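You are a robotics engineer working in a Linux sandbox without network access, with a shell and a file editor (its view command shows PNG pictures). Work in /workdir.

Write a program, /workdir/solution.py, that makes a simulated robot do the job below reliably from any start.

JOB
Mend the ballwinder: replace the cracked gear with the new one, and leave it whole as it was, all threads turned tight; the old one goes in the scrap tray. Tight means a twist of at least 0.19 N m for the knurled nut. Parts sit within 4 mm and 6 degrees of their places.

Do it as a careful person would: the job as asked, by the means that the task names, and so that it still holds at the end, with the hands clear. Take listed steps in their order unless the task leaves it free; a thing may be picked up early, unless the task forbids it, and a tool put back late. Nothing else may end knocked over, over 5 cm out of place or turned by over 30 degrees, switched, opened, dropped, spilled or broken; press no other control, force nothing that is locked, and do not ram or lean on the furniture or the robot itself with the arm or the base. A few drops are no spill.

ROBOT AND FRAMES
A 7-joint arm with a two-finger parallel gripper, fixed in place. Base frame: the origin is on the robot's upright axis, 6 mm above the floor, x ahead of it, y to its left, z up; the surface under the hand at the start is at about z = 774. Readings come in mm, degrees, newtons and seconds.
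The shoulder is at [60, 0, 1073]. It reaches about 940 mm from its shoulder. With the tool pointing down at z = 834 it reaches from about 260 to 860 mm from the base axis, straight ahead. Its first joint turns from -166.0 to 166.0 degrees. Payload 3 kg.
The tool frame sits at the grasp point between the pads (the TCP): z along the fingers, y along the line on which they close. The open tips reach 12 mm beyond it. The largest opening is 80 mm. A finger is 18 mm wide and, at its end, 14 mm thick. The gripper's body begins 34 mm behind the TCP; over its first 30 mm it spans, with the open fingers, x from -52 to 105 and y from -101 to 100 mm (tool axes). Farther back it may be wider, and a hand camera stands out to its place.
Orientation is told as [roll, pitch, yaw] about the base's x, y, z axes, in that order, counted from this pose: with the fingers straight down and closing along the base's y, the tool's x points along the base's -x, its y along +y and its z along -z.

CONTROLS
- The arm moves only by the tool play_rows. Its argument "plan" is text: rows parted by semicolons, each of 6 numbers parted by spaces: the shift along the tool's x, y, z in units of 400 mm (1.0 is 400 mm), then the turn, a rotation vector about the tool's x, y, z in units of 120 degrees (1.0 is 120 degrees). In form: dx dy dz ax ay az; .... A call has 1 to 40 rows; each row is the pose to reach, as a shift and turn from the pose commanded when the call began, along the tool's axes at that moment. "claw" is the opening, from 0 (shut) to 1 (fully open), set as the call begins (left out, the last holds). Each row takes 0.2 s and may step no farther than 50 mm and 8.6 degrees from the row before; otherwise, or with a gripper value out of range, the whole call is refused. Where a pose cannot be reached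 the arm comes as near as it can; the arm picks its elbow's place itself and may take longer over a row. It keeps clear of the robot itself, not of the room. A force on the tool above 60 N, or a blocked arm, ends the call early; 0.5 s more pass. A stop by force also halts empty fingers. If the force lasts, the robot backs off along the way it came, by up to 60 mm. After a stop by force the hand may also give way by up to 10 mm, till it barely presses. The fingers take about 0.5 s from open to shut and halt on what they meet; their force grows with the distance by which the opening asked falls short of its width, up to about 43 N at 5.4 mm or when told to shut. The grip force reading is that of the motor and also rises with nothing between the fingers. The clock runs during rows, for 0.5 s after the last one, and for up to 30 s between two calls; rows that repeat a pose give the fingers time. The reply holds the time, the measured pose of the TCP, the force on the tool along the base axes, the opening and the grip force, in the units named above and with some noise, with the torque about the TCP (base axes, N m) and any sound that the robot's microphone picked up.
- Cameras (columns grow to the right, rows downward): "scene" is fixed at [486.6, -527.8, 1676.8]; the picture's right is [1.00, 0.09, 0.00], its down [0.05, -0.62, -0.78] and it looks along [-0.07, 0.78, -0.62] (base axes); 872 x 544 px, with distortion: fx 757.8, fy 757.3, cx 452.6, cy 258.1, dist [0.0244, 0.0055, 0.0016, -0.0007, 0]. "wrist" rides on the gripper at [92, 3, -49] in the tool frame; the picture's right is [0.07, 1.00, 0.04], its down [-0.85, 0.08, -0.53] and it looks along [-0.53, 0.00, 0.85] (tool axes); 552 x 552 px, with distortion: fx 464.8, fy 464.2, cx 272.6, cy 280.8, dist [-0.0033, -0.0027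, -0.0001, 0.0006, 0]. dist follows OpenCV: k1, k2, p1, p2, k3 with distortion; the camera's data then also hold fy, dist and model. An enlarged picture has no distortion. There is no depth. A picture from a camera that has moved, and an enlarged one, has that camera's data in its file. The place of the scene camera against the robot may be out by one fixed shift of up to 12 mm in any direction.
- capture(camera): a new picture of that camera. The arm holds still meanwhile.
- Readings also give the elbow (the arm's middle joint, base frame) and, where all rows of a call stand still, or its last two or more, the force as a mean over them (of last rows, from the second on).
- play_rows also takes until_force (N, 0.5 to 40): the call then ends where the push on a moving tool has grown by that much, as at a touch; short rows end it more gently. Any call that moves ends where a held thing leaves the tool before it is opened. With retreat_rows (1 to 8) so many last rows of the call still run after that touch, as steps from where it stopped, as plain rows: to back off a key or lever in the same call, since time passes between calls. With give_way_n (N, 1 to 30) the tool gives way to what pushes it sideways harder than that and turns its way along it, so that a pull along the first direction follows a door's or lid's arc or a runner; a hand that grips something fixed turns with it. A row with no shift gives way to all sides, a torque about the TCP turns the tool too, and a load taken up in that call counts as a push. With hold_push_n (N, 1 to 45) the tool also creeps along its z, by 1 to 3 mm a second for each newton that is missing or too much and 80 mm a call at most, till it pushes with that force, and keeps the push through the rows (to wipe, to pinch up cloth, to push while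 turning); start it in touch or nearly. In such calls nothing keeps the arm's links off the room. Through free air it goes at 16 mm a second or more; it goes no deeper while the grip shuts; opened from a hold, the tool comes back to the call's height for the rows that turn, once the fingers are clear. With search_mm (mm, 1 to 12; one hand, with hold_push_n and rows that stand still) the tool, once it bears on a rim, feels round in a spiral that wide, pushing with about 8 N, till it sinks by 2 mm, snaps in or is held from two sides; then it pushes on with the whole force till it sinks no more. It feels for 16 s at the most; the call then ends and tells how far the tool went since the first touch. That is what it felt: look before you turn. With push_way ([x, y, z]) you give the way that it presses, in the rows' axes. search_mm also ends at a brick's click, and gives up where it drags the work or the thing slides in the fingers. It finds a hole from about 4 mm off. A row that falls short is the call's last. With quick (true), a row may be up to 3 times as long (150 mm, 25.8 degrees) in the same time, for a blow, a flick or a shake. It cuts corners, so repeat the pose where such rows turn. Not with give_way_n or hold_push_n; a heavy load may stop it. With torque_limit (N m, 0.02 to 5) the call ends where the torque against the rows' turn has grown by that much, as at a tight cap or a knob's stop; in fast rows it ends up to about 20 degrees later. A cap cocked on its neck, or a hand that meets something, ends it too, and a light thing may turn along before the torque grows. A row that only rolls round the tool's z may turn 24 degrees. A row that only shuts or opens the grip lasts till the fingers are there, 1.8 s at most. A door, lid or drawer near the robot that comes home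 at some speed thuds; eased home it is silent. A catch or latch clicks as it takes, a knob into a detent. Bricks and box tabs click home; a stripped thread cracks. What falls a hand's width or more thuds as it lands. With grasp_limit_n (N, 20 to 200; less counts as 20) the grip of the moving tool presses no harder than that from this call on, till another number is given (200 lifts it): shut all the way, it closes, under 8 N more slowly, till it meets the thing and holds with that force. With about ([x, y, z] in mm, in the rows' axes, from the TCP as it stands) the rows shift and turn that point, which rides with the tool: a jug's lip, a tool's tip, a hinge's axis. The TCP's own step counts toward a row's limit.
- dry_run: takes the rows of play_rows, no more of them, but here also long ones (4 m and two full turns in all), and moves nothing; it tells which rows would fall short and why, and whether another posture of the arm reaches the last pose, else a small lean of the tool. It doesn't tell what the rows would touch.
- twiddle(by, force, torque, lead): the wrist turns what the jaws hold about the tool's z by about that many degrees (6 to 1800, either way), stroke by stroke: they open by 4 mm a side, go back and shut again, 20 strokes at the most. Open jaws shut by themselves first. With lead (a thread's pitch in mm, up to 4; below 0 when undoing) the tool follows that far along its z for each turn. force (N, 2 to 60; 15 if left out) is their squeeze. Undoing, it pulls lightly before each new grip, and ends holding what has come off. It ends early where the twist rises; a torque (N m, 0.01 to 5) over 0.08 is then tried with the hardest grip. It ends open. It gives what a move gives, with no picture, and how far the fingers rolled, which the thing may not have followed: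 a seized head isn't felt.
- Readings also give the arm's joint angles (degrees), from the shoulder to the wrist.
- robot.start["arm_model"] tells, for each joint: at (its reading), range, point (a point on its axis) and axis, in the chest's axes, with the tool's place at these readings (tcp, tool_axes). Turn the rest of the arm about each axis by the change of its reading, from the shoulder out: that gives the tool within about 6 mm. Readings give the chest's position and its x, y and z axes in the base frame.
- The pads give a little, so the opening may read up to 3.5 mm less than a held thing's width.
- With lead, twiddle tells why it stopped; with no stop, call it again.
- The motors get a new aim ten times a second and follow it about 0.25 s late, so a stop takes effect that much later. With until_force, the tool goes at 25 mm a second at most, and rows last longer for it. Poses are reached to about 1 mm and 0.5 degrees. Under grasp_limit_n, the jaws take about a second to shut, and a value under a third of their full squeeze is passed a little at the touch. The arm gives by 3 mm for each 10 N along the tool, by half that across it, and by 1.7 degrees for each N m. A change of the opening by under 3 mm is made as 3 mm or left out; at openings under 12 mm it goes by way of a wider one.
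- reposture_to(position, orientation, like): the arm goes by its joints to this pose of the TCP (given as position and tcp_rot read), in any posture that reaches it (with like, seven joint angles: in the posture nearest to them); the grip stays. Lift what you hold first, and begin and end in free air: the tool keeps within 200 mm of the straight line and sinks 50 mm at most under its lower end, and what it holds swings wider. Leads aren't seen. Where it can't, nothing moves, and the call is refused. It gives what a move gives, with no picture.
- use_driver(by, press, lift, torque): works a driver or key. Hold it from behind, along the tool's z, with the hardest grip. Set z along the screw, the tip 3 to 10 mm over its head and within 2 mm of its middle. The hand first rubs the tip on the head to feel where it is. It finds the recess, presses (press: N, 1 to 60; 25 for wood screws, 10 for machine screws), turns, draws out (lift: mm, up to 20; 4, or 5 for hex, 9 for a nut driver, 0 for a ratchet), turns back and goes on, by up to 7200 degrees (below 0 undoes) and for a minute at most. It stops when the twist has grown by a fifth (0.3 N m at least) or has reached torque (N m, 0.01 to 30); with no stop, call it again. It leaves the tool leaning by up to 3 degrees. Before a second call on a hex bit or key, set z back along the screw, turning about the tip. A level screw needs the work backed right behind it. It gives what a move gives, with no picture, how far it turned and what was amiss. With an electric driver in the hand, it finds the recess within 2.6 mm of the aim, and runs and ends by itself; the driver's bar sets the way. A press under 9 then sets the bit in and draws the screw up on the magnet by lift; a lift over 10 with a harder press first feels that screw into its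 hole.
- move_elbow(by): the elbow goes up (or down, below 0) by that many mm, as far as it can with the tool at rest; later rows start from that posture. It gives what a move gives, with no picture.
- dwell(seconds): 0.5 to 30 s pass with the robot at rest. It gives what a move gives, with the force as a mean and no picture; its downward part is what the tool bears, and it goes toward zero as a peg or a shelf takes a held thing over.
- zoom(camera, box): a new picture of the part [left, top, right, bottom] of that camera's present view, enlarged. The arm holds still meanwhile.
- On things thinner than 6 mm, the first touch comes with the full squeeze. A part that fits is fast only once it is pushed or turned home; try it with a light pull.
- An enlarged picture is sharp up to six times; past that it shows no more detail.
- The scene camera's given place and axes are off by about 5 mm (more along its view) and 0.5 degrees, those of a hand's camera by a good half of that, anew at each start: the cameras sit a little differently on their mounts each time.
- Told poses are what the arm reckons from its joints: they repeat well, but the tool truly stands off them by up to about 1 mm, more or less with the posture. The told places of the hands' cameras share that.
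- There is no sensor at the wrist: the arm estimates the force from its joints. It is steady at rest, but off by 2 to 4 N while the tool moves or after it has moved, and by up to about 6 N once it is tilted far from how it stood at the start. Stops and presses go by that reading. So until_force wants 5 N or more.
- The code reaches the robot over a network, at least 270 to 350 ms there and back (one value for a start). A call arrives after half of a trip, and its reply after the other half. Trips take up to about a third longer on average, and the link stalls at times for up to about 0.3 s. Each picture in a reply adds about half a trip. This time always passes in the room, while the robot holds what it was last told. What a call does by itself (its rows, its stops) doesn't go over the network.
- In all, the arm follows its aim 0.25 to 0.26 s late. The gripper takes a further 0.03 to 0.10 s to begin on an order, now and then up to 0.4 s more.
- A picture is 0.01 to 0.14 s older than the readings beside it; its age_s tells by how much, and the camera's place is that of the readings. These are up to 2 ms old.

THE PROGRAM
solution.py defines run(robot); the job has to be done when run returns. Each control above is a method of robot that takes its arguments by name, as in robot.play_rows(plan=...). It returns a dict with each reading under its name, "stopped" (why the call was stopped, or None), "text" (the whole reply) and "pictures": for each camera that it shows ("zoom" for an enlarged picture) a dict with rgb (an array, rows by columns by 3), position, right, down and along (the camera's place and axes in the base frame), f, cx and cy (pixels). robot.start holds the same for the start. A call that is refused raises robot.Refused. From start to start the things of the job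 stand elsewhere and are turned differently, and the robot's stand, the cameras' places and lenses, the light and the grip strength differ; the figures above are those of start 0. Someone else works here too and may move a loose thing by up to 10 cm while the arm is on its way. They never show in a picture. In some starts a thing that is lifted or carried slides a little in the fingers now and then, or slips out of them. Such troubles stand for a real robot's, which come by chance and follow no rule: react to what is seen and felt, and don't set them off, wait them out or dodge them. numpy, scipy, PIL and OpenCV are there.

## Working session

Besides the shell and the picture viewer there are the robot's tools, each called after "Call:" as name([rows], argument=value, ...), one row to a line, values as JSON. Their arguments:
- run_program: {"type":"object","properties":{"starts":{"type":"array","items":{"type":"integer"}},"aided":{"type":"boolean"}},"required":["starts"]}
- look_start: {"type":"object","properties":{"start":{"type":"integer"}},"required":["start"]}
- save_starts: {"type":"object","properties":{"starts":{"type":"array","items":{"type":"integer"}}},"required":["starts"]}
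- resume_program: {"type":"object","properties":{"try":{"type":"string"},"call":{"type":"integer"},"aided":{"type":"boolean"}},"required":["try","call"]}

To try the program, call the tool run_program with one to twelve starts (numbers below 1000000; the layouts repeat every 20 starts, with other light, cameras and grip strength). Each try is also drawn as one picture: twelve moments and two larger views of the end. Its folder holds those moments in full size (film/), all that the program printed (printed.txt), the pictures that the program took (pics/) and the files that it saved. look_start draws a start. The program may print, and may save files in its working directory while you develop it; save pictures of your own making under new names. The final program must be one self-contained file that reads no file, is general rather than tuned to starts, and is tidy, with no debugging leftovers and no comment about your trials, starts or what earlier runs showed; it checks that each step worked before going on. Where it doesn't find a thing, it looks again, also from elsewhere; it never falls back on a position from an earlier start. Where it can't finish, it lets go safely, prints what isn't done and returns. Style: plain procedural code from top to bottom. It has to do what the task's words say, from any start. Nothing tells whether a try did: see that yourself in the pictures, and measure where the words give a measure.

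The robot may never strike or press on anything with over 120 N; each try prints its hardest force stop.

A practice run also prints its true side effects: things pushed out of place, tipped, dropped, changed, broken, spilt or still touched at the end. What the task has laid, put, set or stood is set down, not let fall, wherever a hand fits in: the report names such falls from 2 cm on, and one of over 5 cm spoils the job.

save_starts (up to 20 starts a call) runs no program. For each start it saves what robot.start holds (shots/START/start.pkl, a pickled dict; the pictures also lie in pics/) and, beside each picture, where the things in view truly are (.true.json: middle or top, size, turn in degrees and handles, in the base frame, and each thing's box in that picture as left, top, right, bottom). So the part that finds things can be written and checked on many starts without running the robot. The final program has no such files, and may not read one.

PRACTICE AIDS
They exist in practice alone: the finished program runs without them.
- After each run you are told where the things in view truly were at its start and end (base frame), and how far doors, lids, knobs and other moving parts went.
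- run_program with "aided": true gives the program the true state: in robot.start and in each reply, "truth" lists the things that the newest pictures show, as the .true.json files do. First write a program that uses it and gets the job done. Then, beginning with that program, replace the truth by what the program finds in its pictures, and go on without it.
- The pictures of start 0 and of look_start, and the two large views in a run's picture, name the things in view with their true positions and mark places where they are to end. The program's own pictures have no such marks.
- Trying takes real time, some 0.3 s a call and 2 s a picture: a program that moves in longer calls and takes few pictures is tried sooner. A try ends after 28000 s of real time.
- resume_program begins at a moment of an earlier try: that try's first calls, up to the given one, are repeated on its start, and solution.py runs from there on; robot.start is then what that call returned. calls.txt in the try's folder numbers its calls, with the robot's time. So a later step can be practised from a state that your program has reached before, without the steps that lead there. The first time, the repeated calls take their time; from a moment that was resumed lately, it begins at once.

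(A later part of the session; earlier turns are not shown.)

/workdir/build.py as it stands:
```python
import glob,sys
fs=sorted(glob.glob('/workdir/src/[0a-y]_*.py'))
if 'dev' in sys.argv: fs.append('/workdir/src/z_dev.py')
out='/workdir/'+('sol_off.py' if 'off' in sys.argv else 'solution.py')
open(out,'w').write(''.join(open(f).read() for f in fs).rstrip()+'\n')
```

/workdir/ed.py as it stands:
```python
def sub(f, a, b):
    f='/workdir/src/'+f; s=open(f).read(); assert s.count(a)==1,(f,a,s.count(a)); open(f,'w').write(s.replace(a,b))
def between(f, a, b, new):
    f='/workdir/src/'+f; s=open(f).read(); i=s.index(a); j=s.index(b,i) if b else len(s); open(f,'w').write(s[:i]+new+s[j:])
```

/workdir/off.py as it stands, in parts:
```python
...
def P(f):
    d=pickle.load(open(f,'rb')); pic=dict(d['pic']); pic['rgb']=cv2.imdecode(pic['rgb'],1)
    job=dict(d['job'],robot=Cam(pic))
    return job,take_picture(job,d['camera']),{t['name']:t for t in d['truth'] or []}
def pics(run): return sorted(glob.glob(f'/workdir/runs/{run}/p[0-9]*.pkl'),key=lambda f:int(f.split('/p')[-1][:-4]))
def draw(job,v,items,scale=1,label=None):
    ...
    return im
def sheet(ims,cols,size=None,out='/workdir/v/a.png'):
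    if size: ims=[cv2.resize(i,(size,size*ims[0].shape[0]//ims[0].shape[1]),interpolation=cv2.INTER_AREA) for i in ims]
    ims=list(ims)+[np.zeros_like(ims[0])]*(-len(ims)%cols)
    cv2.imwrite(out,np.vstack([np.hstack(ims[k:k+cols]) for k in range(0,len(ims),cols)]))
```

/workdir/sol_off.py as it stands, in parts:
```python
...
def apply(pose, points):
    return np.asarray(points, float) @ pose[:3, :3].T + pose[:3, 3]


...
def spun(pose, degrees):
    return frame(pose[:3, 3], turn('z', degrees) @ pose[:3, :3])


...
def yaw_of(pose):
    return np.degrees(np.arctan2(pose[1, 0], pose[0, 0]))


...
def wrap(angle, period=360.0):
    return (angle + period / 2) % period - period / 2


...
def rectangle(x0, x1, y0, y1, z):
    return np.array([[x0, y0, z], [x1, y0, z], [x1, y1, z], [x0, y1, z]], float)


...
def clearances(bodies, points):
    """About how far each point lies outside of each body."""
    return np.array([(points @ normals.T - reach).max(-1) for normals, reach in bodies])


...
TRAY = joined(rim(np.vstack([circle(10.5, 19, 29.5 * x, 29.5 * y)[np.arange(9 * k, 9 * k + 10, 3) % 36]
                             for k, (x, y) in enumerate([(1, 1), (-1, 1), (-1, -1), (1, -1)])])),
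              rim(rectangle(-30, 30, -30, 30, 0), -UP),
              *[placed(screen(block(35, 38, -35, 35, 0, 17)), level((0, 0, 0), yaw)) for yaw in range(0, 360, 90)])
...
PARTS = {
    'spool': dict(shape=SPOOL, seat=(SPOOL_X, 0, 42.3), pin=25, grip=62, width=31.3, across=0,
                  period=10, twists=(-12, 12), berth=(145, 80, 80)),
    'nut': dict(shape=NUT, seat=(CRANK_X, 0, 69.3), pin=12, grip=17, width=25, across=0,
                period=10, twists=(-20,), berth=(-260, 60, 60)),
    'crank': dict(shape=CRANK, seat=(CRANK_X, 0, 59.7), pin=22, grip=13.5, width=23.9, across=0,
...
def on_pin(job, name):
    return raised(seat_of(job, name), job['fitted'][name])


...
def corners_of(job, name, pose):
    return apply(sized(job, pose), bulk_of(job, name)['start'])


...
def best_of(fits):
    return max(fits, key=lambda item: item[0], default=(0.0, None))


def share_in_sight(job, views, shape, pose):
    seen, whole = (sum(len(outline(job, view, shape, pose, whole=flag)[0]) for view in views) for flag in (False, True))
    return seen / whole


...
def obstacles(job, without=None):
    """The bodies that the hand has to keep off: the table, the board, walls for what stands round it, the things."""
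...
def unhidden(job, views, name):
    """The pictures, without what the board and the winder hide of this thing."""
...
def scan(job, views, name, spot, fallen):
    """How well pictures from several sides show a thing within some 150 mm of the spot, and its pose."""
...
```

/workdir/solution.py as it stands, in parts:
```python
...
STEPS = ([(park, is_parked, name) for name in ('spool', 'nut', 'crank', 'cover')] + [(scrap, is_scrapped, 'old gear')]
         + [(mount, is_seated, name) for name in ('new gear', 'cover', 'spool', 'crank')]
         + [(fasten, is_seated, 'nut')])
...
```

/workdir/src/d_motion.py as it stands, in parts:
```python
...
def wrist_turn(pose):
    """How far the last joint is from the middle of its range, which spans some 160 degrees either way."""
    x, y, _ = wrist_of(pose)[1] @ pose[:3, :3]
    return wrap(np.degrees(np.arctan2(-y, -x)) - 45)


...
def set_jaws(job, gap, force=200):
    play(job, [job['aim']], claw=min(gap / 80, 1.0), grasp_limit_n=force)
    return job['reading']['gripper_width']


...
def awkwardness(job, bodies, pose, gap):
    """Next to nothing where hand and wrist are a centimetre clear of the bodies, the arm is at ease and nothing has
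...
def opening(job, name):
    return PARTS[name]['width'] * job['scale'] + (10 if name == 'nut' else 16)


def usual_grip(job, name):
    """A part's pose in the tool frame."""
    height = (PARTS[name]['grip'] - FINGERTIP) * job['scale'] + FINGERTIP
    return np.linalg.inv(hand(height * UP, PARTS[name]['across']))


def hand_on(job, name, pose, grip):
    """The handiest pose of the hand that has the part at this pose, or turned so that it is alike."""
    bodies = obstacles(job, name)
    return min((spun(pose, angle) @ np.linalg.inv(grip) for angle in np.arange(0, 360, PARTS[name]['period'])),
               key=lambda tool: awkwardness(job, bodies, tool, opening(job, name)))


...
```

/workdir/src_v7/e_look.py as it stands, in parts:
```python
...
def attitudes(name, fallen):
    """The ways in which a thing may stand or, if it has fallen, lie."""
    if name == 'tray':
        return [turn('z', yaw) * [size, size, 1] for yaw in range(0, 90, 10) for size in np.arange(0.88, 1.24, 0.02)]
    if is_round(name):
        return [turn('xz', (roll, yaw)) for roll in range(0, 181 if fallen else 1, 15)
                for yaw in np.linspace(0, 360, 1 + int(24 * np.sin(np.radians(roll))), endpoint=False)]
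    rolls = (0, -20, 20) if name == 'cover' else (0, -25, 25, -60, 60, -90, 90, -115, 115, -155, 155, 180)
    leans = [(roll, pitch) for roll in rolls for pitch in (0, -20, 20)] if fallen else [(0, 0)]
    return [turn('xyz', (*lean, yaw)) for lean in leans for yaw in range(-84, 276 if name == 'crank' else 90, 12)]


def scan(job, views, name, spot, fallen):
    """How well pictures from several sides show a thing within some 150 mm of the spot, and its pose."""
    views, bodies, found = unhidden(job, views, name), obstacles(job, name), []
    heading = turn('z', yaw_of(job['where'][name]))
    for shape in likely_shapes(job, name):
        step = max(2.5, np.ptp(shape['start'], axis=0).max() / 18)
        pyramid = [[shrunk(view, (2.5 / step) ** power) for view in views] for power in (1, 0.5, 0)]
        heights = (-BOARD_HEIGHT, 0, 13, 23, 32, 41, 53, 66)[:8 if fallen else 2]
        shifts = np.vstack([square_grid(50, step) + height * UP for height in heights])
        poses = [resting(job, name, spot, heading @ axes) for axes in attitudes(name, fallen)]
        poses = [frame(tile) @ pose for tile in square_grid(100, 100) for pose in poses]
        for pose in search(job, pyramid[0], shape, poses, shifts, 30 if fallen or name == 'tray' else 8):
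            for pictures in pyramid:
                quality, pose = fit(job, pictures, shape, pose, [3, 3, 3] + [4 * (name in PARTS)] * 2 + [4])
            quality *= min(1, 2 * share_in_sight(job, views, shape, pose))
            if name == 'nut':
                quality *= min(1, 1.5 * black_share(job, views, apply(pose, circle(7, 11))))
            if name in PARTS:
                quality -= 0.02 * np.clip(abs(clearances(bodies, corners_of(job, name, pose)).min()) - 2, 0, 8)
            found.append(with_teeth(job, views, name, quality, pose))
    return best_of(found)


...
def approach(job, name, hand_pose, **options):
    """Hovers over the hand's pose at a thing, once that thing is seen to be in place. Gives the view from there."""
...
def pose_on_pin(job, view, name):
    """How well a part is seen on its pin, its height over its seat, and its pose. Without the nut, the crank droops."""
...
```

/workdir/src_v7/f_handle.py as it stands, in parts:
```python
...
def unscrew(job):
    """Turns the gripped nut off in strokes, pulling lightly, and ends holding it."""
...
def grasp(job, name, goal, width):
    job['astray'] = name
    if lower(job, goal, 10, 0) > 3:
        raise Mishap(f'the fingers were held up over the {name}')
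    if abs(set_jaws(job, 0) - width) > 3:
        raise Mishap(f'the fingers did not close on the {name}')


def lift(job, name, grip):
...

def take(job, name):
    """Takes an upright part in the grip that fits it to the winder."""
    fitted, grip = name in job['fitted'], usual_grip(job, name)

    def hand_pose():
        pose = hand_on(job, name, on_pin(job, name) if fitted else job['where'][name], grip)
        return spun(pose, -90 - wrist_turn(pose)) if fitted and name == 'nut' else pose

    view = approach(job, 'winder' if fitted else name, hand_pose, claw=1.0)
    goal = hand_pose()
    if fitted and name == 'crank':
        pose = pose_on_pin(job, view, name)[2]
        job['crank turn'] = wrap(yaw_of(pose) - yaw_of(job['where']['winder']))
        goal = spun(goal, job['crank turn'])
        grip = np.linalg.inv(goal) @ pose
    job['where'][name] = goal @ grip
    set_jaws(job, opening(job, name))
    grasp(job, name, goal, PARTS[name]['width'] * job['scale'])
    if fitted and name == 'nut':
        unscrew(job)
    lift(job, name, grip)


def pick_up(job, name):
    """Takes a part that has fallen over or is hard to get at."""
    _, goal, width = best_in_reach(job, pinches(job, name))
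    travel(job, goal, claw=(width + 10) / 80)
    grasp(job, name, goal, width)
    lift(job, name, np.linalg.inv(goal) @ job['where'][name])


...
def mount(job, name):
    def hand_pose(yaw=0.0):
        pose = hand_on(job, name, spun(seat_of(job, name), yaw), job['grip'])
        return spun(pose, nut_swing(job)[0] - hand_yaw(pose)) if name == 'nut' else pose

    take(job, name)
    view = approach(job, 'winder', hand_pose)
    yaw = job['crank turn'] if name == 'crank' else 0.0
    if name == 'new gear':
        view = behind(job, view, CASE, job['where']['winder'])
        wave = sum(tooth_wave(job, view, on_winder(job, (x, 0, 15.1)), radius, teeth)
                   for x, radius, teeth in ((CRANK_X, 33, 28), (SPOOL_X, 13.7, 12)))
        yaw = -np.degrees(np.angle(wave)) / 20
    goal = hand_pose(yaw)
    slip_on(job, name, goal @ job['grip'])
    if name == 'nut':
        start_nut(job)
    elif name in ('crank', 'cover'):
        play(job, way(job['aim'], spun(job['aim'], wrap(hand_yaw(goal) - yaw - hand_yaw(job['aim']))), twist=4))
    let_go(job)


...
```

```bash
cd /workdir && cat off.py; python3 build.py dev; cat >> solution.py <<'E'
STEPS[5:] = []
ATTEMPTS = 2
E
cat > pm.py <<'E'
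# pm.py cols size run n,n,n : montage of plain pics
import sys,glob,cv2,numpy as np
cols,size,run=int(sys.argv[1]),int(sys.argv[2]),glob.glob('/workdir/runs/'+sys.argv[3])[0]
ims=[]
for n in sys.argv[4].split(','):
    im=cv2.resize(cv2.imread(glob.glob(f'{run}/pics/{int(n):03d}_*.png')[-1]),(size,size),interpolation=cv2.INTER_AREA)
    cv2.putText(im,n,(4,16),0,0.55,(0,255,255),1); ims.append(im)
while len(ims)%cols: ims.append(ims[0]*0)
cv2.imwrite('/workdir/v/a.png',np.vstack([np.hstack(ims[i:i+cols]) for i in range(0,len(ims),cols)]))
E
python3 pm.py 6 260 048_start204 040,043,045,048,207,209,217,220,223,225,227,230,232,235,237,239,242,245
```

```text
import os; os.system('python3 /workdir/build.py off')
from sol_off import *
import sol_off as S
import pickle,time,glob,json,sys
np.set_printoptions(suppress=True,linewidth=200,legacy='1.25')
class Cam:
    def __init__(s,pic): s.pic=pic
    def capture(s,camera): return dict(pictures={camera:s.pic})
def P(f):
    d=pickle.load(open(f,'rb')); pic=dict(d['pic']); pic['rgb']=cv2.imdecode(pic['rgb'],1)
    job=dict(d['job'],robot=Cam(pic))
    return job,take_picture(job,d['camera']),{t['name']:t for t in d['truth'] or []}
def pics(run): return sorted(glob.glob(f'/workdir/runs/{run}/p[0-9]*.pkl'),key=lambda f:int(f.split('/p')[-1][:-4]))
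def draw(job,v,items,scale=1,label=None):
    im=cv2.resize(v['image'].clip(0,255).astype(np.uint8)[...,::-1],None,fx=scale,fy=scale,interpolation=cv2.INTER_CUBIC)
    for k,(sh,pose) in enumerate(items):
        pts,_=outline(job,v,sh,pose)
        for u in project(job,v,apply(sized(job,pose),pts)):
            u=(u+.5)*scale-.5
            cv2.circle(im,(int(round(u[0])),int(round(u[1]))),1,[(0,0,255),(0,255,0),(255,0,255),(0,255,255)][k%4],-1)
    if label: cv2.putText(im,label,(4,18),0,0.6,(0,255,255),2)
    return im
def sheet(ims,cols,size=None,out='/workdir/v/a.png'):
    if size: ims=[cv2.resize(i,(size,size*ims[0].shape[0]//ims[0].shape[1]),interpolation=cv2.INTER_AREA) for i in ims]
    ims=list(ims)+[np.zeros_like(ims[0])]*(-len(ims)%cols)
    cv2.imwrite(out,np.vstack([np.hstack(ims[k:k+cols]) for k in range(0,len(ims),cols)]))
```

View /workdir/v/a.png

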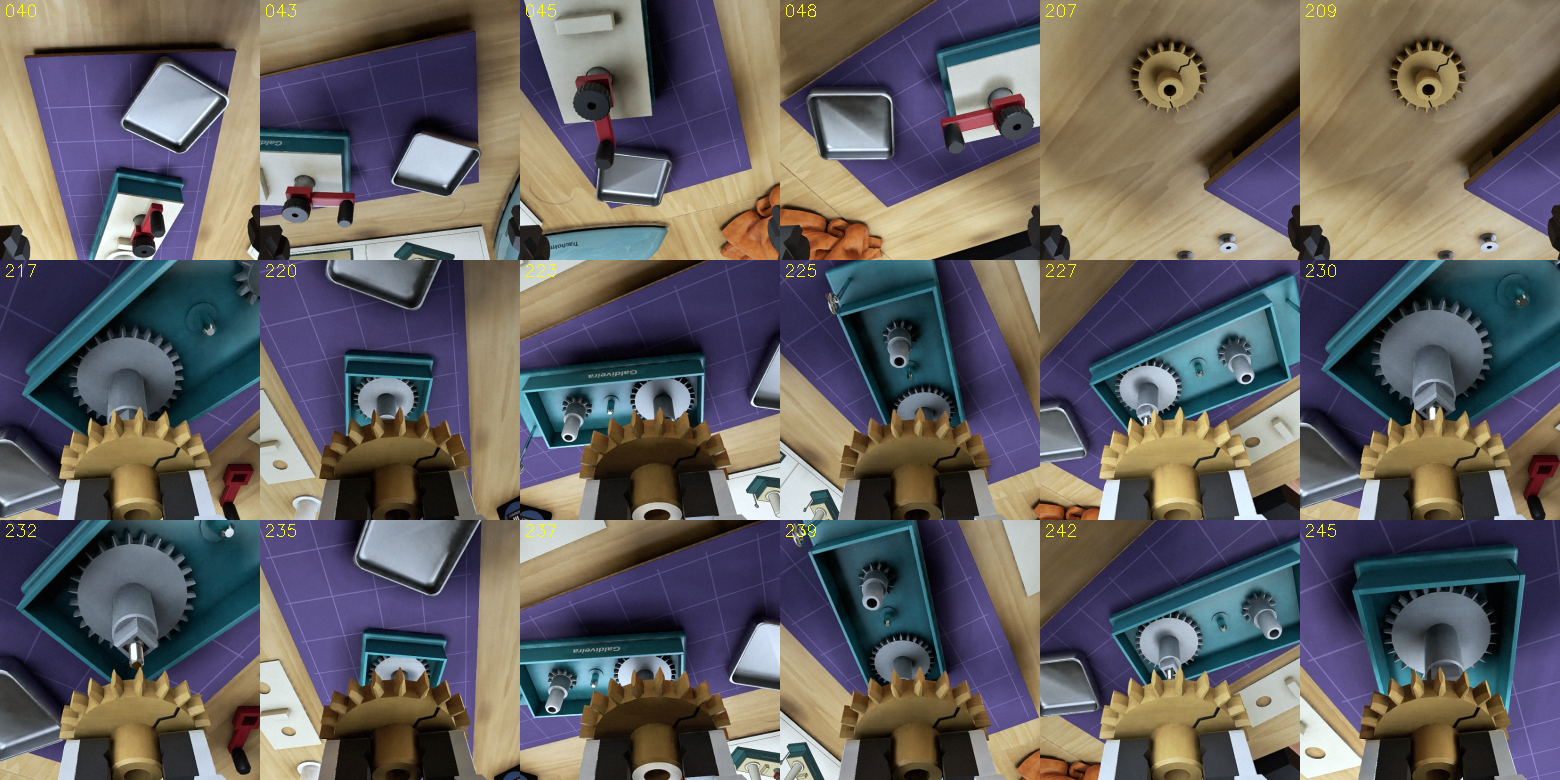

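Call:
run_program(starts=[204], aided=true)

```text
start 204: the program ran to its end; ended at 536 s after 203 calls; force stops 0; side effects: none; picture: runs/049_start204/film.png
truly, at the start (base frame, mm): ballwinder base middle [285.0, 643.0, 839.0], turned -20.0 degrees; large gear middle [227.0, 664.0, 841.0], turned -20.0 degrees; new gear middle [473.0, 595.0, 809.0], turned -175.0 degrees; gear cover middle [273.0, 647.0, 845.0], turned -20.0 degrees; winding spool middle [320.0, 630.0, 881.0], turned -20.0 degrees; crank middle [205.0, 672.0, 877.0], turned 160.0 degrees; knurled nut middle [227.0, 664.0, 877.0], turned -20.0 degrees; scrap top [79.0, 709.0, 802.0], turned 144.0 degrees; small orange t-shirt middle [-165.0, 543.0, 806.0], its own corners (two of the hem, then the upper outer ends) [[-86.0, 538.0, 776.0], [-158.0, 538.0, 776.0], [-202.0, 647.0, 775.0], [-120.0, 460.0, 775.0]], the middle of its top edge [-245.0, 575.0, 779.0], 20% lying open; scrap tray middle [79.0, 709.0, 808.0], turned 144.0 degrees
truly, at the end (base frame, mm): ballwinder base middle [285.0, 642.0, 839.0], turned -20.0 degrees; large gear middle [227.0, 664.0, 841.0], turned -20.0 degrees; small gear middle [320.0, 630.0, 840.0], turned -20.0 degrees; new gear middle [473.0, 595.0, 809.0], turned -175.0 degrees; gear cover middle [287.0, 461.0, 782.0], turned -4.0 degrees; winding spool middle [451.0, 450.0, 815.0], turned -44.0 degrees; crank middle [128.0, 471.0, 792.0], turned -153.0 degrees; knurled nut middle [48.0, 477.0, 783.0], turned -27.0 degrees; cracked gear middle [556.0, 443.0, 785.0], turned 41.0 degrees; scrap top [79.0, 709.0, 802.0], turned 144.0 degrees; spare bobbin middle [683.0, 615.0, 780.0], turned 0.0 degrees; spare bobbin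 middle [739.0, 596.0, 780.0], turned -1.0 degrees; purple project board middle [320.0, 648.0, 786.0], turned -4.0 degrees; thread spool middle [668.0, 772.0, 800.0], turned -12.0 degrees; thread spool middle [797.0, 717.0, 800.0], turned 3.0 degrees; tape measure middle [572.0, 826.0, 810.0], turned -57.0 degrees
truly, parts that move: iron heat dial turns from 0 (shut) to 270 (open) degrees: 0 at the start, 0 to 0 on the way, 0 at the end; starch bottle trigger turns from 0 (shut) to 20 (open) degrees: -0 at the start, -0 to -0 on the way, -0 at the end; presser foot lever turns from 0 (shut) to 50 (open) degrees: 48 at the start, 48 to 48 on the way, 48 at the end
scale 1.025 true 1.028 err [ 0.8 -0.   0.2] yaw -0.4 mount [-1.  -0.2  2.7 -0.2 -0.2  0.1] board [-0. -1.] -0.1 [610. 216.] [607.0, 213.0, 23.0]
call 187 Trouble: the old gear did not meet the floor of the tray.
Not done: scrap the old gear.
```

```bash
cd /workdir && grep -n -E "scan|seek|match|picture|!!|>> scrap" runs/049_start204/log.txt | cut -c1-170 | head -90
```

```text
1:2 picture wrist
2:3 picture scene
4:5 picture wrist
6:7 picture wrist
8:9 picture wrist
10:11 picture wrist
12:13 picture wrist
14:15 picture wrist
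19:19 picture wrist
21:21 picture wrist
22:>> seek new gear
24:23 picture wrist
26:25 picture wrist
28:27 picture wrist
30:29 picture wrist
31:   scan new gear (False, 0.69, ('tilt', 0, 0, 'err', array([-0.2, -0. ,  0.2])))
32:   scan new gear (True, 0.71, ('tilt', 0, 0, 'err', array([-0.2, -0. ,  0.2])))
33:>> seek tray
36:32 picture wrist
38:34 picture wrist
40:36 picture wrist
42:38 picture wrist
43:   scan tray (False, 0.78, ('tilt', 0, 0, 'err', array([150.9, -43. ,  -0. ])))
47:40 picture wrist
48:   match 0.69 [-0.2 -0.5  0.3 -0. ]
57:47 picture wrist
68:54 picture wrist
69:   match 0.82 [0.  0.1 0.5 0.5]
74:57 picture wrist
75:   match 0.72 [ 0.5  0.3 -0.4  0. ]
139:103 picture wrist
150:110 picture wrist
151:   match 0.68 [-0.   0.4  0.3  0.5]
156:113 picture wrist
157:   match 0.73 [ 0.2  0.1 -0.2  0.1]
167:120 picture wrist
178:127 picture wrist
179:   match 0.81 [-0.6 -0.4 -0.9  0.7]
183:129 picture wrist
184:   match 0.75 [-0.1  0.4  0.1 -0. ]
193:136 picture wrist
204:143 picture wrist
205:   match 0.82 [-0.2 -0.5 -0.5 -0.1]
206:>> scrap old gear
209:145 picture wrist
210:   match 0.88 [-0.  -0.3  0.4  0.1]
219:151 picture wrist
220:   match 0.5 [11.9  6.5  0.2 -0.1]
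222:153 picture wrist
223:   match 0.46 [  3.4 -10.2   0.   -0.1]
224:>> seek tray
226:155 picture wrist
228:157 picture wrist
230:159 picture wrist
232:161 picture wrist
233:   scan tray (False, 0.54, ('tilt', 0, 0, 'err', array([135.9, -49.2,  -3.1])))
235:163 picture wrist
236:   match 0.41 [-9.   8.3 -0.  -0. ]
237:>> seek tray
240:166 picture wrist
242:168 picture wrist
244:170 picture wrist
246:172 picture wrist
247:   scan tray (False, 0.5, ('tilt', 0, 0, 'err', array([143.6, -41.2,  -1.2])))
249:174 picture wrist
250:   match 0.33 [-5.5 -0.1  0.  -1.8]
251:>> seek tray
254:177 picture wrist
256:179 picture wrist
258:181 picture wrist
260:183 picture wrist
261:   scan tray (False, 0.63, ('tilt', 0, 0, 'err', array([136.2, -49.6,  -2. ])))
264:186 picture wrist
265:   match 0.58 [-1.8 -0.2  0.1  0. ]
269:!! the old gear did not meet the floor of the tray
275:192 picture wrist
286:199 picture wrist
287:   match 0.81 [-0.2  0.4 -0.4 -0.4]
```

```bash
cd /workdir && cat > ty.py <<'E'
# tray scan test on all runs with pkl
from off import *
import re
runs=sorted(glob.glob('/workdir/runs/*/log.txt'),reverse=True)
seen=set()
sel=sys.argv[1:]
for lg in runs:
    r=os.path.dirname(lg); st=r.split('start')[-1]
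    L=open(lg).read().split('\n')
    if '>> seek tray' not in L or st in seen: continue
    if sel and st not in sel: continue
    i=L.index('>> seek tray'); ns=[int(l.split()[0]) for l in L[i:] if 'picture' in l][:4]
    if len(ns)<4 or not os.path.exists(f'{r}/p{ns[-1]:03d}.pkl'): continue
    try:
        D=[P(f'{r}/p{n:03d}.pkl') for n in ns]
        job=D[-1][0]; job.setdefault('failed',[]); job.setdefault('astray',None); views=[d[1] for d in D]
        T={}
        for d in D: T.update(d[2])
        if 'scrap tray' not in T: continue
        keep={}
        S.best_of=lambda fits,b=best_of: (keep.__setitem__('f',list(fits)),b(keep['f']))[1]
        t=time.time(); q,p=S.scan(job,views,'tray',apply(job['board'],(-200,0,0)),False)
    except Exception as e:
        print(r,'err',repr(e)); continue
    seen.add(st)
    c=np.array(T['scrap tray']['centre'][:2])
    good=[f for f in keep['f'] if np.linalg.norm(f[1][:2,3]-c)<6]; bad=[f for f in keep['f'] if np.linalg.norm(f[1][:2,3]-c)>25]
    g,b=best_of(good),best_of(bad)
    print(r[-14:],'best %.2f'%q,(p[:2,3]-c).round(),'good %d %.2f'%(len(good),g[0]),'bad %d %.2f'%(len(bad),b[0]),'size',T['scrap tray']['size'],'%.0fs'%(time.time()-t),flush=True)
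E
python3 ty.py 2>&1 | tail -60
```

```text
s/049_start204 best 0.78 [151. -43.] good 15 0.78 bad 2 0.78 size [89.0, 89.0, 20.0] 9s
ns/047_start38 best 0.84 [ 1. -2.] good 15 0.84 bad 1 0.00 size [91.0, 91.0, 20.0] 9s
ns/047_start35 best 0.84 [1. 1.] good 16 0.84 bad 3 0.46 size [87.0, 87.0, 21.0] 9s
ns/047_start30 best 0.83 [-1. -0.] good 17 0.83 bad 3 0.45 size [82.0, 82.0, 20.0] 8s
ns/046_start33 best 0.92 [1. 0.] good 20 0.92 bad 0 0.00 size [85.0, 85.0, 19.0] 6s
ns/046_start29 best 0.76 [-1.  1.] good 15 0.76 bad 2 0.00 size [84.0, 84.0, 21.0] 10s
ns/046_start25 best 0.90 [1. 0.] good 17 0.90 bad 5 0.71 size [82.0, 82.0, 19.0] 8s
ns/046_start24 best 0.72 [ 1. -1.] good 17 0.72 bad 0 0.00 size [89.0, 89.0, 20.0] 9s
ns/046_start20 best 0.79 [-0.  0.] good 15 0.79 bad 6 0.52 size [83.0, 83.0, 19.0] 9s
ns/045_start36 best 0.83 [-0.  1.] good 14 0.83 bad 4 0.00 size [83.0, 83.0, 19.0] 8s
ns/036_start31 best 0.75 [-2. -1.] good 14 0.75 bad 0 0.00 size [80.0, 80.0, 20.0] 9s
ns/036_start27 best 0.81 [0. 0.] good 9 0.81 bad 1 0.44 size [82.0, 82.0, 19.0] 9s
ns/036_start22 best 0.78 [-0.  1.] good 19 0.78 bad 1 0.47 size [82.0, 82.0, 21.0] 9s
ns/036_start21 best 0.80 [-1.  1.] good 9 0.80 bad 8 0.59 size [79.0, 79.0, 21.0] 9s
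ns/035_start19 best 0.85 [-0.  0.] good 21 0.85 bad 1 0.00 size [91.0, 91.0, 19.0] 9s
ns/035_start17 best 0.84 [0. 0.] good 13 0.84 bad 2 0.55 size [81.0, 81.0, 21.0] 7s
ns/035_start16 best 0.80 [1. 0.] good 12 0.80 bad 3 0.00 size [83.0, 83.0, 19.0] 10s
ns/034_start15 best 0.77 [ 1. -1.] good 14 0.77 bad 4 0.52 size [87.0, 87.0, 21.0] 10s
ns/031_start14 best 0.88 [ 0. -1.] good 14 0.88 bad 4 0.46 size [80.0, 80.0, 21.0] 9s
ns/031_start13 best 0.79 [ 0. -0.] good 16 0.79 bad 3 0.00 size [85.0, 85.0, 19.0] 7s
ns/031_start12 best 0.79 [-1.  1.] good 12 0.79 bad 0 0.00 size [91.0, 91.0, 21.0] 8s
ns/031_start11 best 0.85 [-0.  0.] good 13 0.85 bad 3 0.47 size [80.0, 80.0, 20.0] 8s
uns/026_start8 best 0.83 [ 0. -1.] good 18 0.83 bad 7 0.70 size [82.0, 82.0, 19.0] 7s
uns/026_start6 best 0.91 [-1. -0.] good 9 0.91 bad 3 0.47 size [82.0, 82.0, 19.0] 8s
uns/026_start3 best 0.92 [-1. -1.] good 15 0.92 bad 4 0.68 size [80.0, 80.0, 19.0] 7s
ns/026_start10 best 0.76 [-1. -1.] good 12 0.76 bad 12 0.44 size [82.0, 82.0, 20.0] 9s
uns/023_start9 best 0.19 [  99. -139.] good 4 0.18 bad 11 0.19 size [84.0, 84.0, 21.0] 8s
uns/023_start7 best 0.32 [150.  -3.] good 2 0.20 bad 15 0.32 size [82.0, 82.0, 19.0] 8s
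uns/019_start5 best 0.30 [141. -64.] good 5 0.23 bad 13 0.30 size [82.0, 82.0, 19.0] 6s
/workdir/runs/015_start4 err AttributeError("'list' object has no attribute 'get'")
/workdir/runs/015_start2 err AttributeError("'list' object has no attribute 'get'")
/workdir/runs/014_start1 err AttributeError("'list' object has no attribute 'get'")
/workdir/runs/014_start0 err AttributeError("'list' object has no attribute 'get'")
```

```bash
cd /workdir && python3 - <<'E'
s=open('ty.py').read()
s=s.replace("    print(r[-14:],'best","""    bodies=obstacles(job,'tray')
    for f in sorted(bad,key=lambda f:-f[0])[:4]+[g]:
        if f[0]>0.25: print('      %.2f'%f[0],apply(np.linalg.inv(job['where']['winder']),f[1][:3,3]).round(),'clear %.1f'%clearances(bodies,corners_of(job,'tray',f[1])).min(),'mid %.1f'%clearances(bodies,apply(f[1],[(0,0,10)])).min(),'share %.2f'%share_in_sight(job,unhidden(job,views,'tray'),TRAY,f[1]))
    print(r[-14:],'best""")
s=s.replace("if sel and","if r.split('/')[-1]<'026': continue\n    if sel and")
open('ty.py','w').write(s)
E
python3 ty.py 2>&1 | tail -120
```

```text
      0.78 [-48.   3.   0.] clear -0.5 mid -3.3 share 0.48
      0.42 [-49.   2.  -2.] clear -2.2 mid -5.6 share 0.42
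      0.78 [-205.   -9.    1.] clear 0.6 mid 10.6 share 0.98
s/049_start204 best 0.78 [151. -43.] good 15 0.78 bad 2 0.78 size [89.0, 89.0, 20.0] 9s
      0.84 [-194.   97.   -1.] clear -0.8 mid 9.2 share 1.00
ns/047_start38 best 0.84 [ 1. -2.] good 15 0.84 bad 1 0.00 size [91.0, 91.0, 20.0] 8s
      0.46 [-188. -102.  -20.] clear -4.2 mid -9.8 share 1.00
      0.84 [-179.   -7.    0.] clear 0.2 mid 10.2 share 0.97
ns/047_start35 best 0.84 [1. 1.] good 16 0.84 bad 3 0.46 size [87.0, 87.0, 21.0] 7s
      0.45 [-52.   3.   2.] clear -1.7 mid -1.7 share 0.41
      0.42 [-164.  123.  -22.] clear -2.4 mid -12.0 share 1.00
      0.41 [-165.  126.  -22.] clear -2.4 mid -12.0 share 1.00
      0.83 [-145.  101.   -1.] clear -0.8 mid 9.2 share 1.00
ns/047_start30 best 0.83 [-1. -0.] good 17 0.83 bad 3 0.45 size [82.0, 82.0, 20.0] 8s
      0.92 [-137.  142.   -1.] clear -1.3 mid 8.7 share 1.00
ns/046_start33 best 0.92 [1. 0.] good 20 0.92 bad 0 0.00 size [85.0, 85.0, 19.0] 6s
      0.76 [-213.  -47.   -0.] clear -0.2 mid 9.8 share 1.00
ns/046_start29 best 0.76 [-1.  1.] good 15 0.76 bad 2 0.00 size [84.0, 84.0, 21.0] 10s
      0.71 [-34.  84. -21.] clear -2.9 mid -11.1 share 0.68
      0.60 [-34.  84. -21.] clear -3.0 mid -11.0 share 0.70
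      0.49 [-49.   2.  -2.] clear -1.8 mid -4.5 share 0.43
      0.39 [-42.  -0.  -3.] clear -2.9 mid -5.6 share 0.38
      0.90 [-172.   80.   -0.] clear -0.2 mid 9.8 share 1.00
ns/046_start25 best 0.90 [1. 0.] good 17 0.90 bad 5 0.71 size [82.0, 82.0, 19.0] 8s
      0.72 [-203.  -10.   -1.] clear -0.6 mid 9.4 share 0.98
ns/046_start24 best 0.72 [ 1. -1.] good 17 0.72 bad 0 0.00 size [89.0, 89.0, 20.0] 9s
      0.52 [-51.  -1.  -1.] clear -0.9 mid -3.9 share 0.51
      0.48 [-81.  85. -21.] clear -3.3 mid -10.7 share 0.79
      0.47 [-49.   2.  -5.] clear -4.9 mid -5.1 share 0.40
      0.42 [-51.  -1.  -4.] clear -3.9 mid -6.1 share 0.40
      0.79 [-203.   57.   -1.] clear -1.3 mid 8.7 share 1.00
ns/046_start20 best 0.79 [-0.  0.] good 15 0.79 bad 6 0.52 size [83.0, 83.0, 19.0] 9s
      0.83 [-249.   44.   -2.] clear -1.8 mid 8.2 share 1.00
ns/045_start36 best 0.83 [-0.  1.] good 14 0.83 bad 4 0.00 size [83.0, 83.0, 19.0] 8s
      0.75 [-157.  126.    0.] clear 0.2 mid 10.2 share 1.00
ns/036_start31 best 0.75 [-2. -1.] good 14 0.75 bad 0 0.00 size [80.0, 80.0, 20.0] 8s
      0.44 [-43.  -0.  -5.] clear -4.6 mid -5.4 share 0.38
      0.81 [-177.   70.   -1.] clear -1.0 mid 9.0 share 1.00
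ns/036_start27 best 0.81 [0. 0.] good 9 0.81 bad 1 0.44 size [82.0, 82.0, 19.0] 9s
      0.47 [-114.  -23.  -21.] clear -2.8 mid -11.3 share 0.69
      0.78 [-220.  124.    2.] clear 2.0 mid 12.0 share 1.00
ns/036_start22 best 0.78 [-0.  1.] good 19 0.78 bad 1 0.47 size [82.0, 82.0, 21.0] 9s
      0.59 [-51.   4.  -6.] clear -5.6 mid -4.4 share 0.42
      0.45 [-115.  100.  -22.] clear -2.3 mid -11.7 share 0.98
      0.37 [-50.   1.  -1.] clear -0.6 mid -4.1 share 0.42
      0.37 [-53.  -1.  -3.] clear -3.1 mid -6.5 share 0.38
      0.80 [-193.   95.    1.] clear 1.0 mid 11.0 share 1.00
ns/036_start21 best 0.80 [-1.  1.] good 9 0.80 bad 8 0.59 size [79.0, 79.0, 21.0] 9s
      0.85 [-204.  114.    0.] clear 0.1 mid 10.1 share 1.00
ns/035_start19 best 0.85 [-0.  0.] good 21 0.85 bad 1 0.00 size [91.0, 91.0, 19.0] 9s
      0.55 [-53.  95. -21.] clear -3.2 mid -10.8 share 0.89
      0.35 [-50.  -0.  -3.] clear -3.1 mid -6.0 share 0.42
      0.84 [-190.   83.    1.] clear 0.8 mid 10.8 share 1.00
ns/035_start17 best 0.84 [0. 0.] good 13 0.84 bad 2 0.55 size [81.0, 81.0, 21.0] 7s
      0.80 [-249.   44.   -3.] clear -2.5 mid 7.5 share 1.00
ns/035_start16 best 0.80 [1. 0.] good 12 0.80 bad 3 0.00 size [83.0, 83.0, 19.0] 8s
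      0.52 [-187. -102.  -20.] clear -4.4 mid -9.6 share 1.00
      0.47 [-186. -116.  -20.] clear -4.2 mid -9.8 share 1.00
      0.77 [-180.   -8.    1.] clear 0.5 mid 10.5 share 0.98
ns/034_start15 best 0.77 [ 1. -1.] good 14 0.77 bad 4 0.52 size [87.0, 87.0, 21.0] 9s
      0.46 [-49.   5.  -5.] clear -5.4 mid -4.6 share 0.34
      0.41 [-50.   2.   1.] clear -0.9 mid -1.9 share 0.34
      0.40 [-52.  -4.   2.] clear -2.1 mid -0.7 share 0.26
      0.34 [-51.   5.  -1.] clear -1.3 mid -4.1 share 0.24
      0.88 [-204.   79.    2.] clear 2.2 mid 12.2 share 0.67
ns/031_start14 best 0.88 [ 0. -1.] good 14 0.88 bad 4 0.46 size [80.0, 80.0, 21.0] 8s
      0.79 [-138.  142.   -2.] clear -1.8 mid 8.2 share 0.63
ns/031_start13 best 0.79 [ 0. -0.] good 16 0.79 bad 3 0.00 size [85.0, 85.0, 19.0] 6s
      0.79 [-204.   57.    2.] clear 1.5 mid 11.5 share 0.78
ns/031_start12 best 0.79 [-1.  1.] good 12 0.79 bad 0 0.00 size [91.0, 91.0, 21.0] 7s
      0.47 [-59.  98. -21.] clear -2.6 mid -11.4 share 0.75
      0.85 [-157.  128.    1.] clear 0.8 mid 10.8 share 0.81
ns/031_start11 best 0.85 [-0.  0.] good 13 0.85 bad 3 0.47 size [80.0, 80.0, 20.0] 7s
      0.70 [-43.  82. -20.] clear -4.5 mid -9.5 share 0.43
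      0.51 [-43.  83. -20.] clear -3.6 mid -10.4 share 0.43
      0.47 [-48.   5.  -4.] clear -4.2 mid -5.8 share 0.31
      0.41 [-51.   5.   0.] clear -0.8 mid -3.0 share 0.32
      0.83 [-171.   18.   -1.] clear -1.1 mid 8.9 share 0.66
uns/026_start8 best 0.83 [ 0. -1.] good 18 0.83 bad 7 0.70 size [82.0, 82.0, 19.0] 7s
      0.47 [-46.   2.  -5.] clear -5.4 mid -4.6 share 0.34
      0.46 [-50.   0.  -0.] clear -0.2 mid -2.8 share 0.37
      0.32 [-46.   2.  -1.] clear -0.9 mid -3.5 share 0.33
      0.91 [-205.   32.   -1.] clear -1.1 mid 8.9 share 0.64
uns/026_start6 best 0.91 [-1. -0.] good 9 0.91 bad 3 0.47 size [82.0, 82.0, 19.0] 7s
      0.68 [ -57. -117.  -19.] clear -5.3 mid -8.7 share 0.89
      0.27 [-54.  -7.   1.] clear -1.2 mid -1.5 share 0.28
      0.92 [-185.  -37.   -0.] clear -0.5 mid 9.5 share 0.71
uns/026_start3 best 0.92 [-1. -1.] good 15 0.92 bad 4 0.68 size [80.0, 80.0, 19.0] 7s
      0.44 [-195.   20.  -20.] clear -4.4 mid -9.6 share 0.73
      0.42 [-123.  -44.  -21.] clear -3.0 mid -11.0 share 0.65
      0.40 [-49.   0.  -2.] clear -2.3 mid -5.7 share 0.28
      0.37 [-54.   1.  -4.] clear -4.4 mid -5.6 share 0.30
      0.76 [-145.  102.   -1.] clear -0.6 mid 9.4 share 0.67
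ns/026_start10 best 0.76 [-1. -1.] good 12 0.76 bad 12 0.44 size [82.0, 82.0, 20.0] 7s
```

```bash
cd /workdir && diff -r src src_v7 && echo same; python3 - <<'E'
from ed import *
sub('e_look.py',"""            if name in PARTS:
                quality -= 0.02""","""            if name == 'tray':
                buried = clearances(bodies, apply(pose, rectangle(-28, 28, -28, 28, 8))).min(0) < 0
                quality *= buried.sum() < 2
            if name in PARTS:
                quality -= 0.02""")
between('f_handle.py','def take(job, name):','def pick_up(job, name):','''def take(job, name):
    """Takes an upright part in the grip that fits it to the winder."""
    fitted = name in job['fitted']

    def part_pose():
        return on_pin(job, name) if fitted else job['where'][name]

    def hand_pose():
        pose = hand_on(job, name, part_pose(), usual_grip(job, name))
        return spun(pose, -90 - wrist_turn(pose)) if fitted and name == 'nut' else pose

    view = approach(job, 'winder' if fitted else name, hand_pose, claw=1.0)
    goal, part = hand_pose(), part_pose()
    if fitted and name == 'crank':
        part = pose_on_pin(job, view, name)[2]
        job['crank turn'] = wrap(yaw_of(part) - yaw_of(job['where']['winder']))
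        goal = spun(goal, job['crank turn'])
    job['where'][name] = part
    set_jaws(job, opening(job, name))
    grasp(job, name, goal, PARTS[name]['width'] * job['scale'])
    if fitted and name == 'nut':
        unscrew(job)
    lift(job, name, np.linalg.inv(goal) @ part)


''')
sub('f_handle.py',"elif name in ('crank', 'cover'):","elif name != 'new gear':")
sub('d_motion.py','''    """The handiest pose of the hand that has the part at this pose, or turned so that it is alike."""
    bodies = obstacles(job, name)
    return min((spun(pose, angle) @ np.linalg.inv(grip) for angle in np.arange(0, 360, PARTS[name]['period'])),
               key=lambda tool: awkwardness(job, bodies, tool, opening(job, name)))
''','''    """The pose of the hand that has the part at this pose or, where that is handier, turned so that it is alike."""
    bodies = obstacles(job, name)
    tools = {angle: spun(pose, angle) @ np.linalg.inv(grip) for angle in np.arange(0, 360, PARTS[name]['period'])}
    return tools[min(tools, key=lambda angle: awkwardness(job, bodies, tools[angle], opening(job, name)) + (angle > 0))]
''')
E
cat ed.py; diff -r src src_v7; awk 'length>120 {print FILENAME": "FNR": "length}' src/[a-g]*.py; python3 ty.py 204 25 8 3 21 20 2>&1 | tail -30
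```

```text
same
def sub(f, a, b):
    f='/workdir/src/'+f; s=open(f).read(); assert s.count(a)==1,(f,a,s.count(a)); open(f,'w').write(s.replace(a,b))
def between(f, a, b, new):
    f='/workdir/src/'+f; s=open(f).read(); i=s.index(a); j=s.index(b,i) if b else len(s); open(f,'w').write(s[:i]+new+s[j:])
diff -r src/d_motion.py src_v7/d_motion.py
245c245
<     """The pose of the hand that has the part at this pose or, where that is handier, turned so that it is alike."""
---
>     """The handiest pose of the hand that has the part at this pose, or turned so that it is alike."""
247,248c247,248
<     tools = {angle: spun(pose, angle) @ np.linalg.inv(grip) for angle in np.arange(0, 360, PARTS[name]['period'])}
<     return tools[min(tools, key=lambda angle: awkwardness(job, bodies, tools[angle], opening(job, name)) + (angle > 0))]
---
>     return min((spun(pose, angle) @ np.linalg.inv(grip) for angle in np.arange(0, 360, PARTS[name]['period'])),
>                key=lambda tool: awkwardness(job, bodies, tool, opening(job, name)))
diff -r src/e_look.py src_v7/e_look.py
220,222d219
<             if name == 'tray':
<                 buried = clearances(bodies, apply(pose, rectangle(-28, 28, -28, 28, 8))).min(0) < 0
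<                 quality *= buried.sum() < 2
diff -r src/f_handle.py src_v7/f_handle.py
106,109c106
<     fitted = name in job['fitted']
< 
<     def part_pose():
<         return on_pin(job, name) if fitted else job['where'][name]
---
>     fitted, grip = name in job['fitted'], usual_grip(job, name)
112c109
<         pose = hand_on(job, name, part_pose(), usual_grip(job, name))
---
>         pose = hand_on(job, name, on_pin(job, name) if fitted else job['where'][name], grip)
116c113
<     goal, part = hand_pose(), part_pose()
---
>     goal = hand_pose()
118,119c115,116
<         part = pose_on_pin(job, view, name)[2]
<         job['crank turn'] = wrap(yaw_of(part) - yaw_of(job['where']['winder']))
---
>         pose = pose_on_pin(job, view, name)[2]
>         job['crank turn'] = wrap(yaw_of(pose) - yaw_of(job['where']['winder']))
121c118,119
<     job['where'][name] = part
---
>         grip = np.linalg.inv(goal) @ pose
>     job['where'][name] = goal @ grip
126c124
<     lift(job, name, np.linalg.inv(goal) @ part)
---
>     lift(job, name, grip)
235c233
<     elif name != 'new gear':
---
>     elif name in ('crank', 'cover'):
      0.78 [-205.   -9.    1.] clear 0.6 mid 10.6 share 0.98
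s/049_start204 best 0.78 [-1.  1.] good 15 0.78 bad 2 0.00 size [89.0, 89.0, 20.0] 9s
      0.90 [-172.   80.   -0.] clear -0.2 mid 9.8 share 1.00
ns/046_start25 best 0.90 [1. 0.] good 17 0.90 bad 5 0.00 size [82.0, 82.0, 19.0] 9s
      0.79 [-203.   57.   -1.] clear -1.3 mid 8.7 share 1.00
ns/046_start20 best 0.79 [-0.  0.] good 15 0.79 bad 6 0.00 size [83.0, 83.0, 19.0] 9s
      0.80 [-193.   95.    1.] clear 1.0 mid 11.0 share 1.00
ns/036_start21 best 0.80 [-1.  1.] good 9 0.80 bad 8 0.00 size [79.0, 79.0, 21.0] 9s
      0.83 [-171.   18.   -1.] clear -1.1 mid 8.9 share 0.66
uns/026_start8 best 0.83 [ 0. -1.] good 18 0.83 bad 7 0.00 size [82.0, 82.0, 19.0] 8s
      0.92 [-185.  -37.   -0.] clear -0.5 mid 9.5 share 0.71
uns/026_start3 best 0.92 [-1. -1.] good 15 0.92 bad 4 0.00 size [80.0, 80.0, 19.0] 8s
```

```bash
cd /workdir && python3 build.py dev && python3 -c "import solution"
```

```text
(no output)
```

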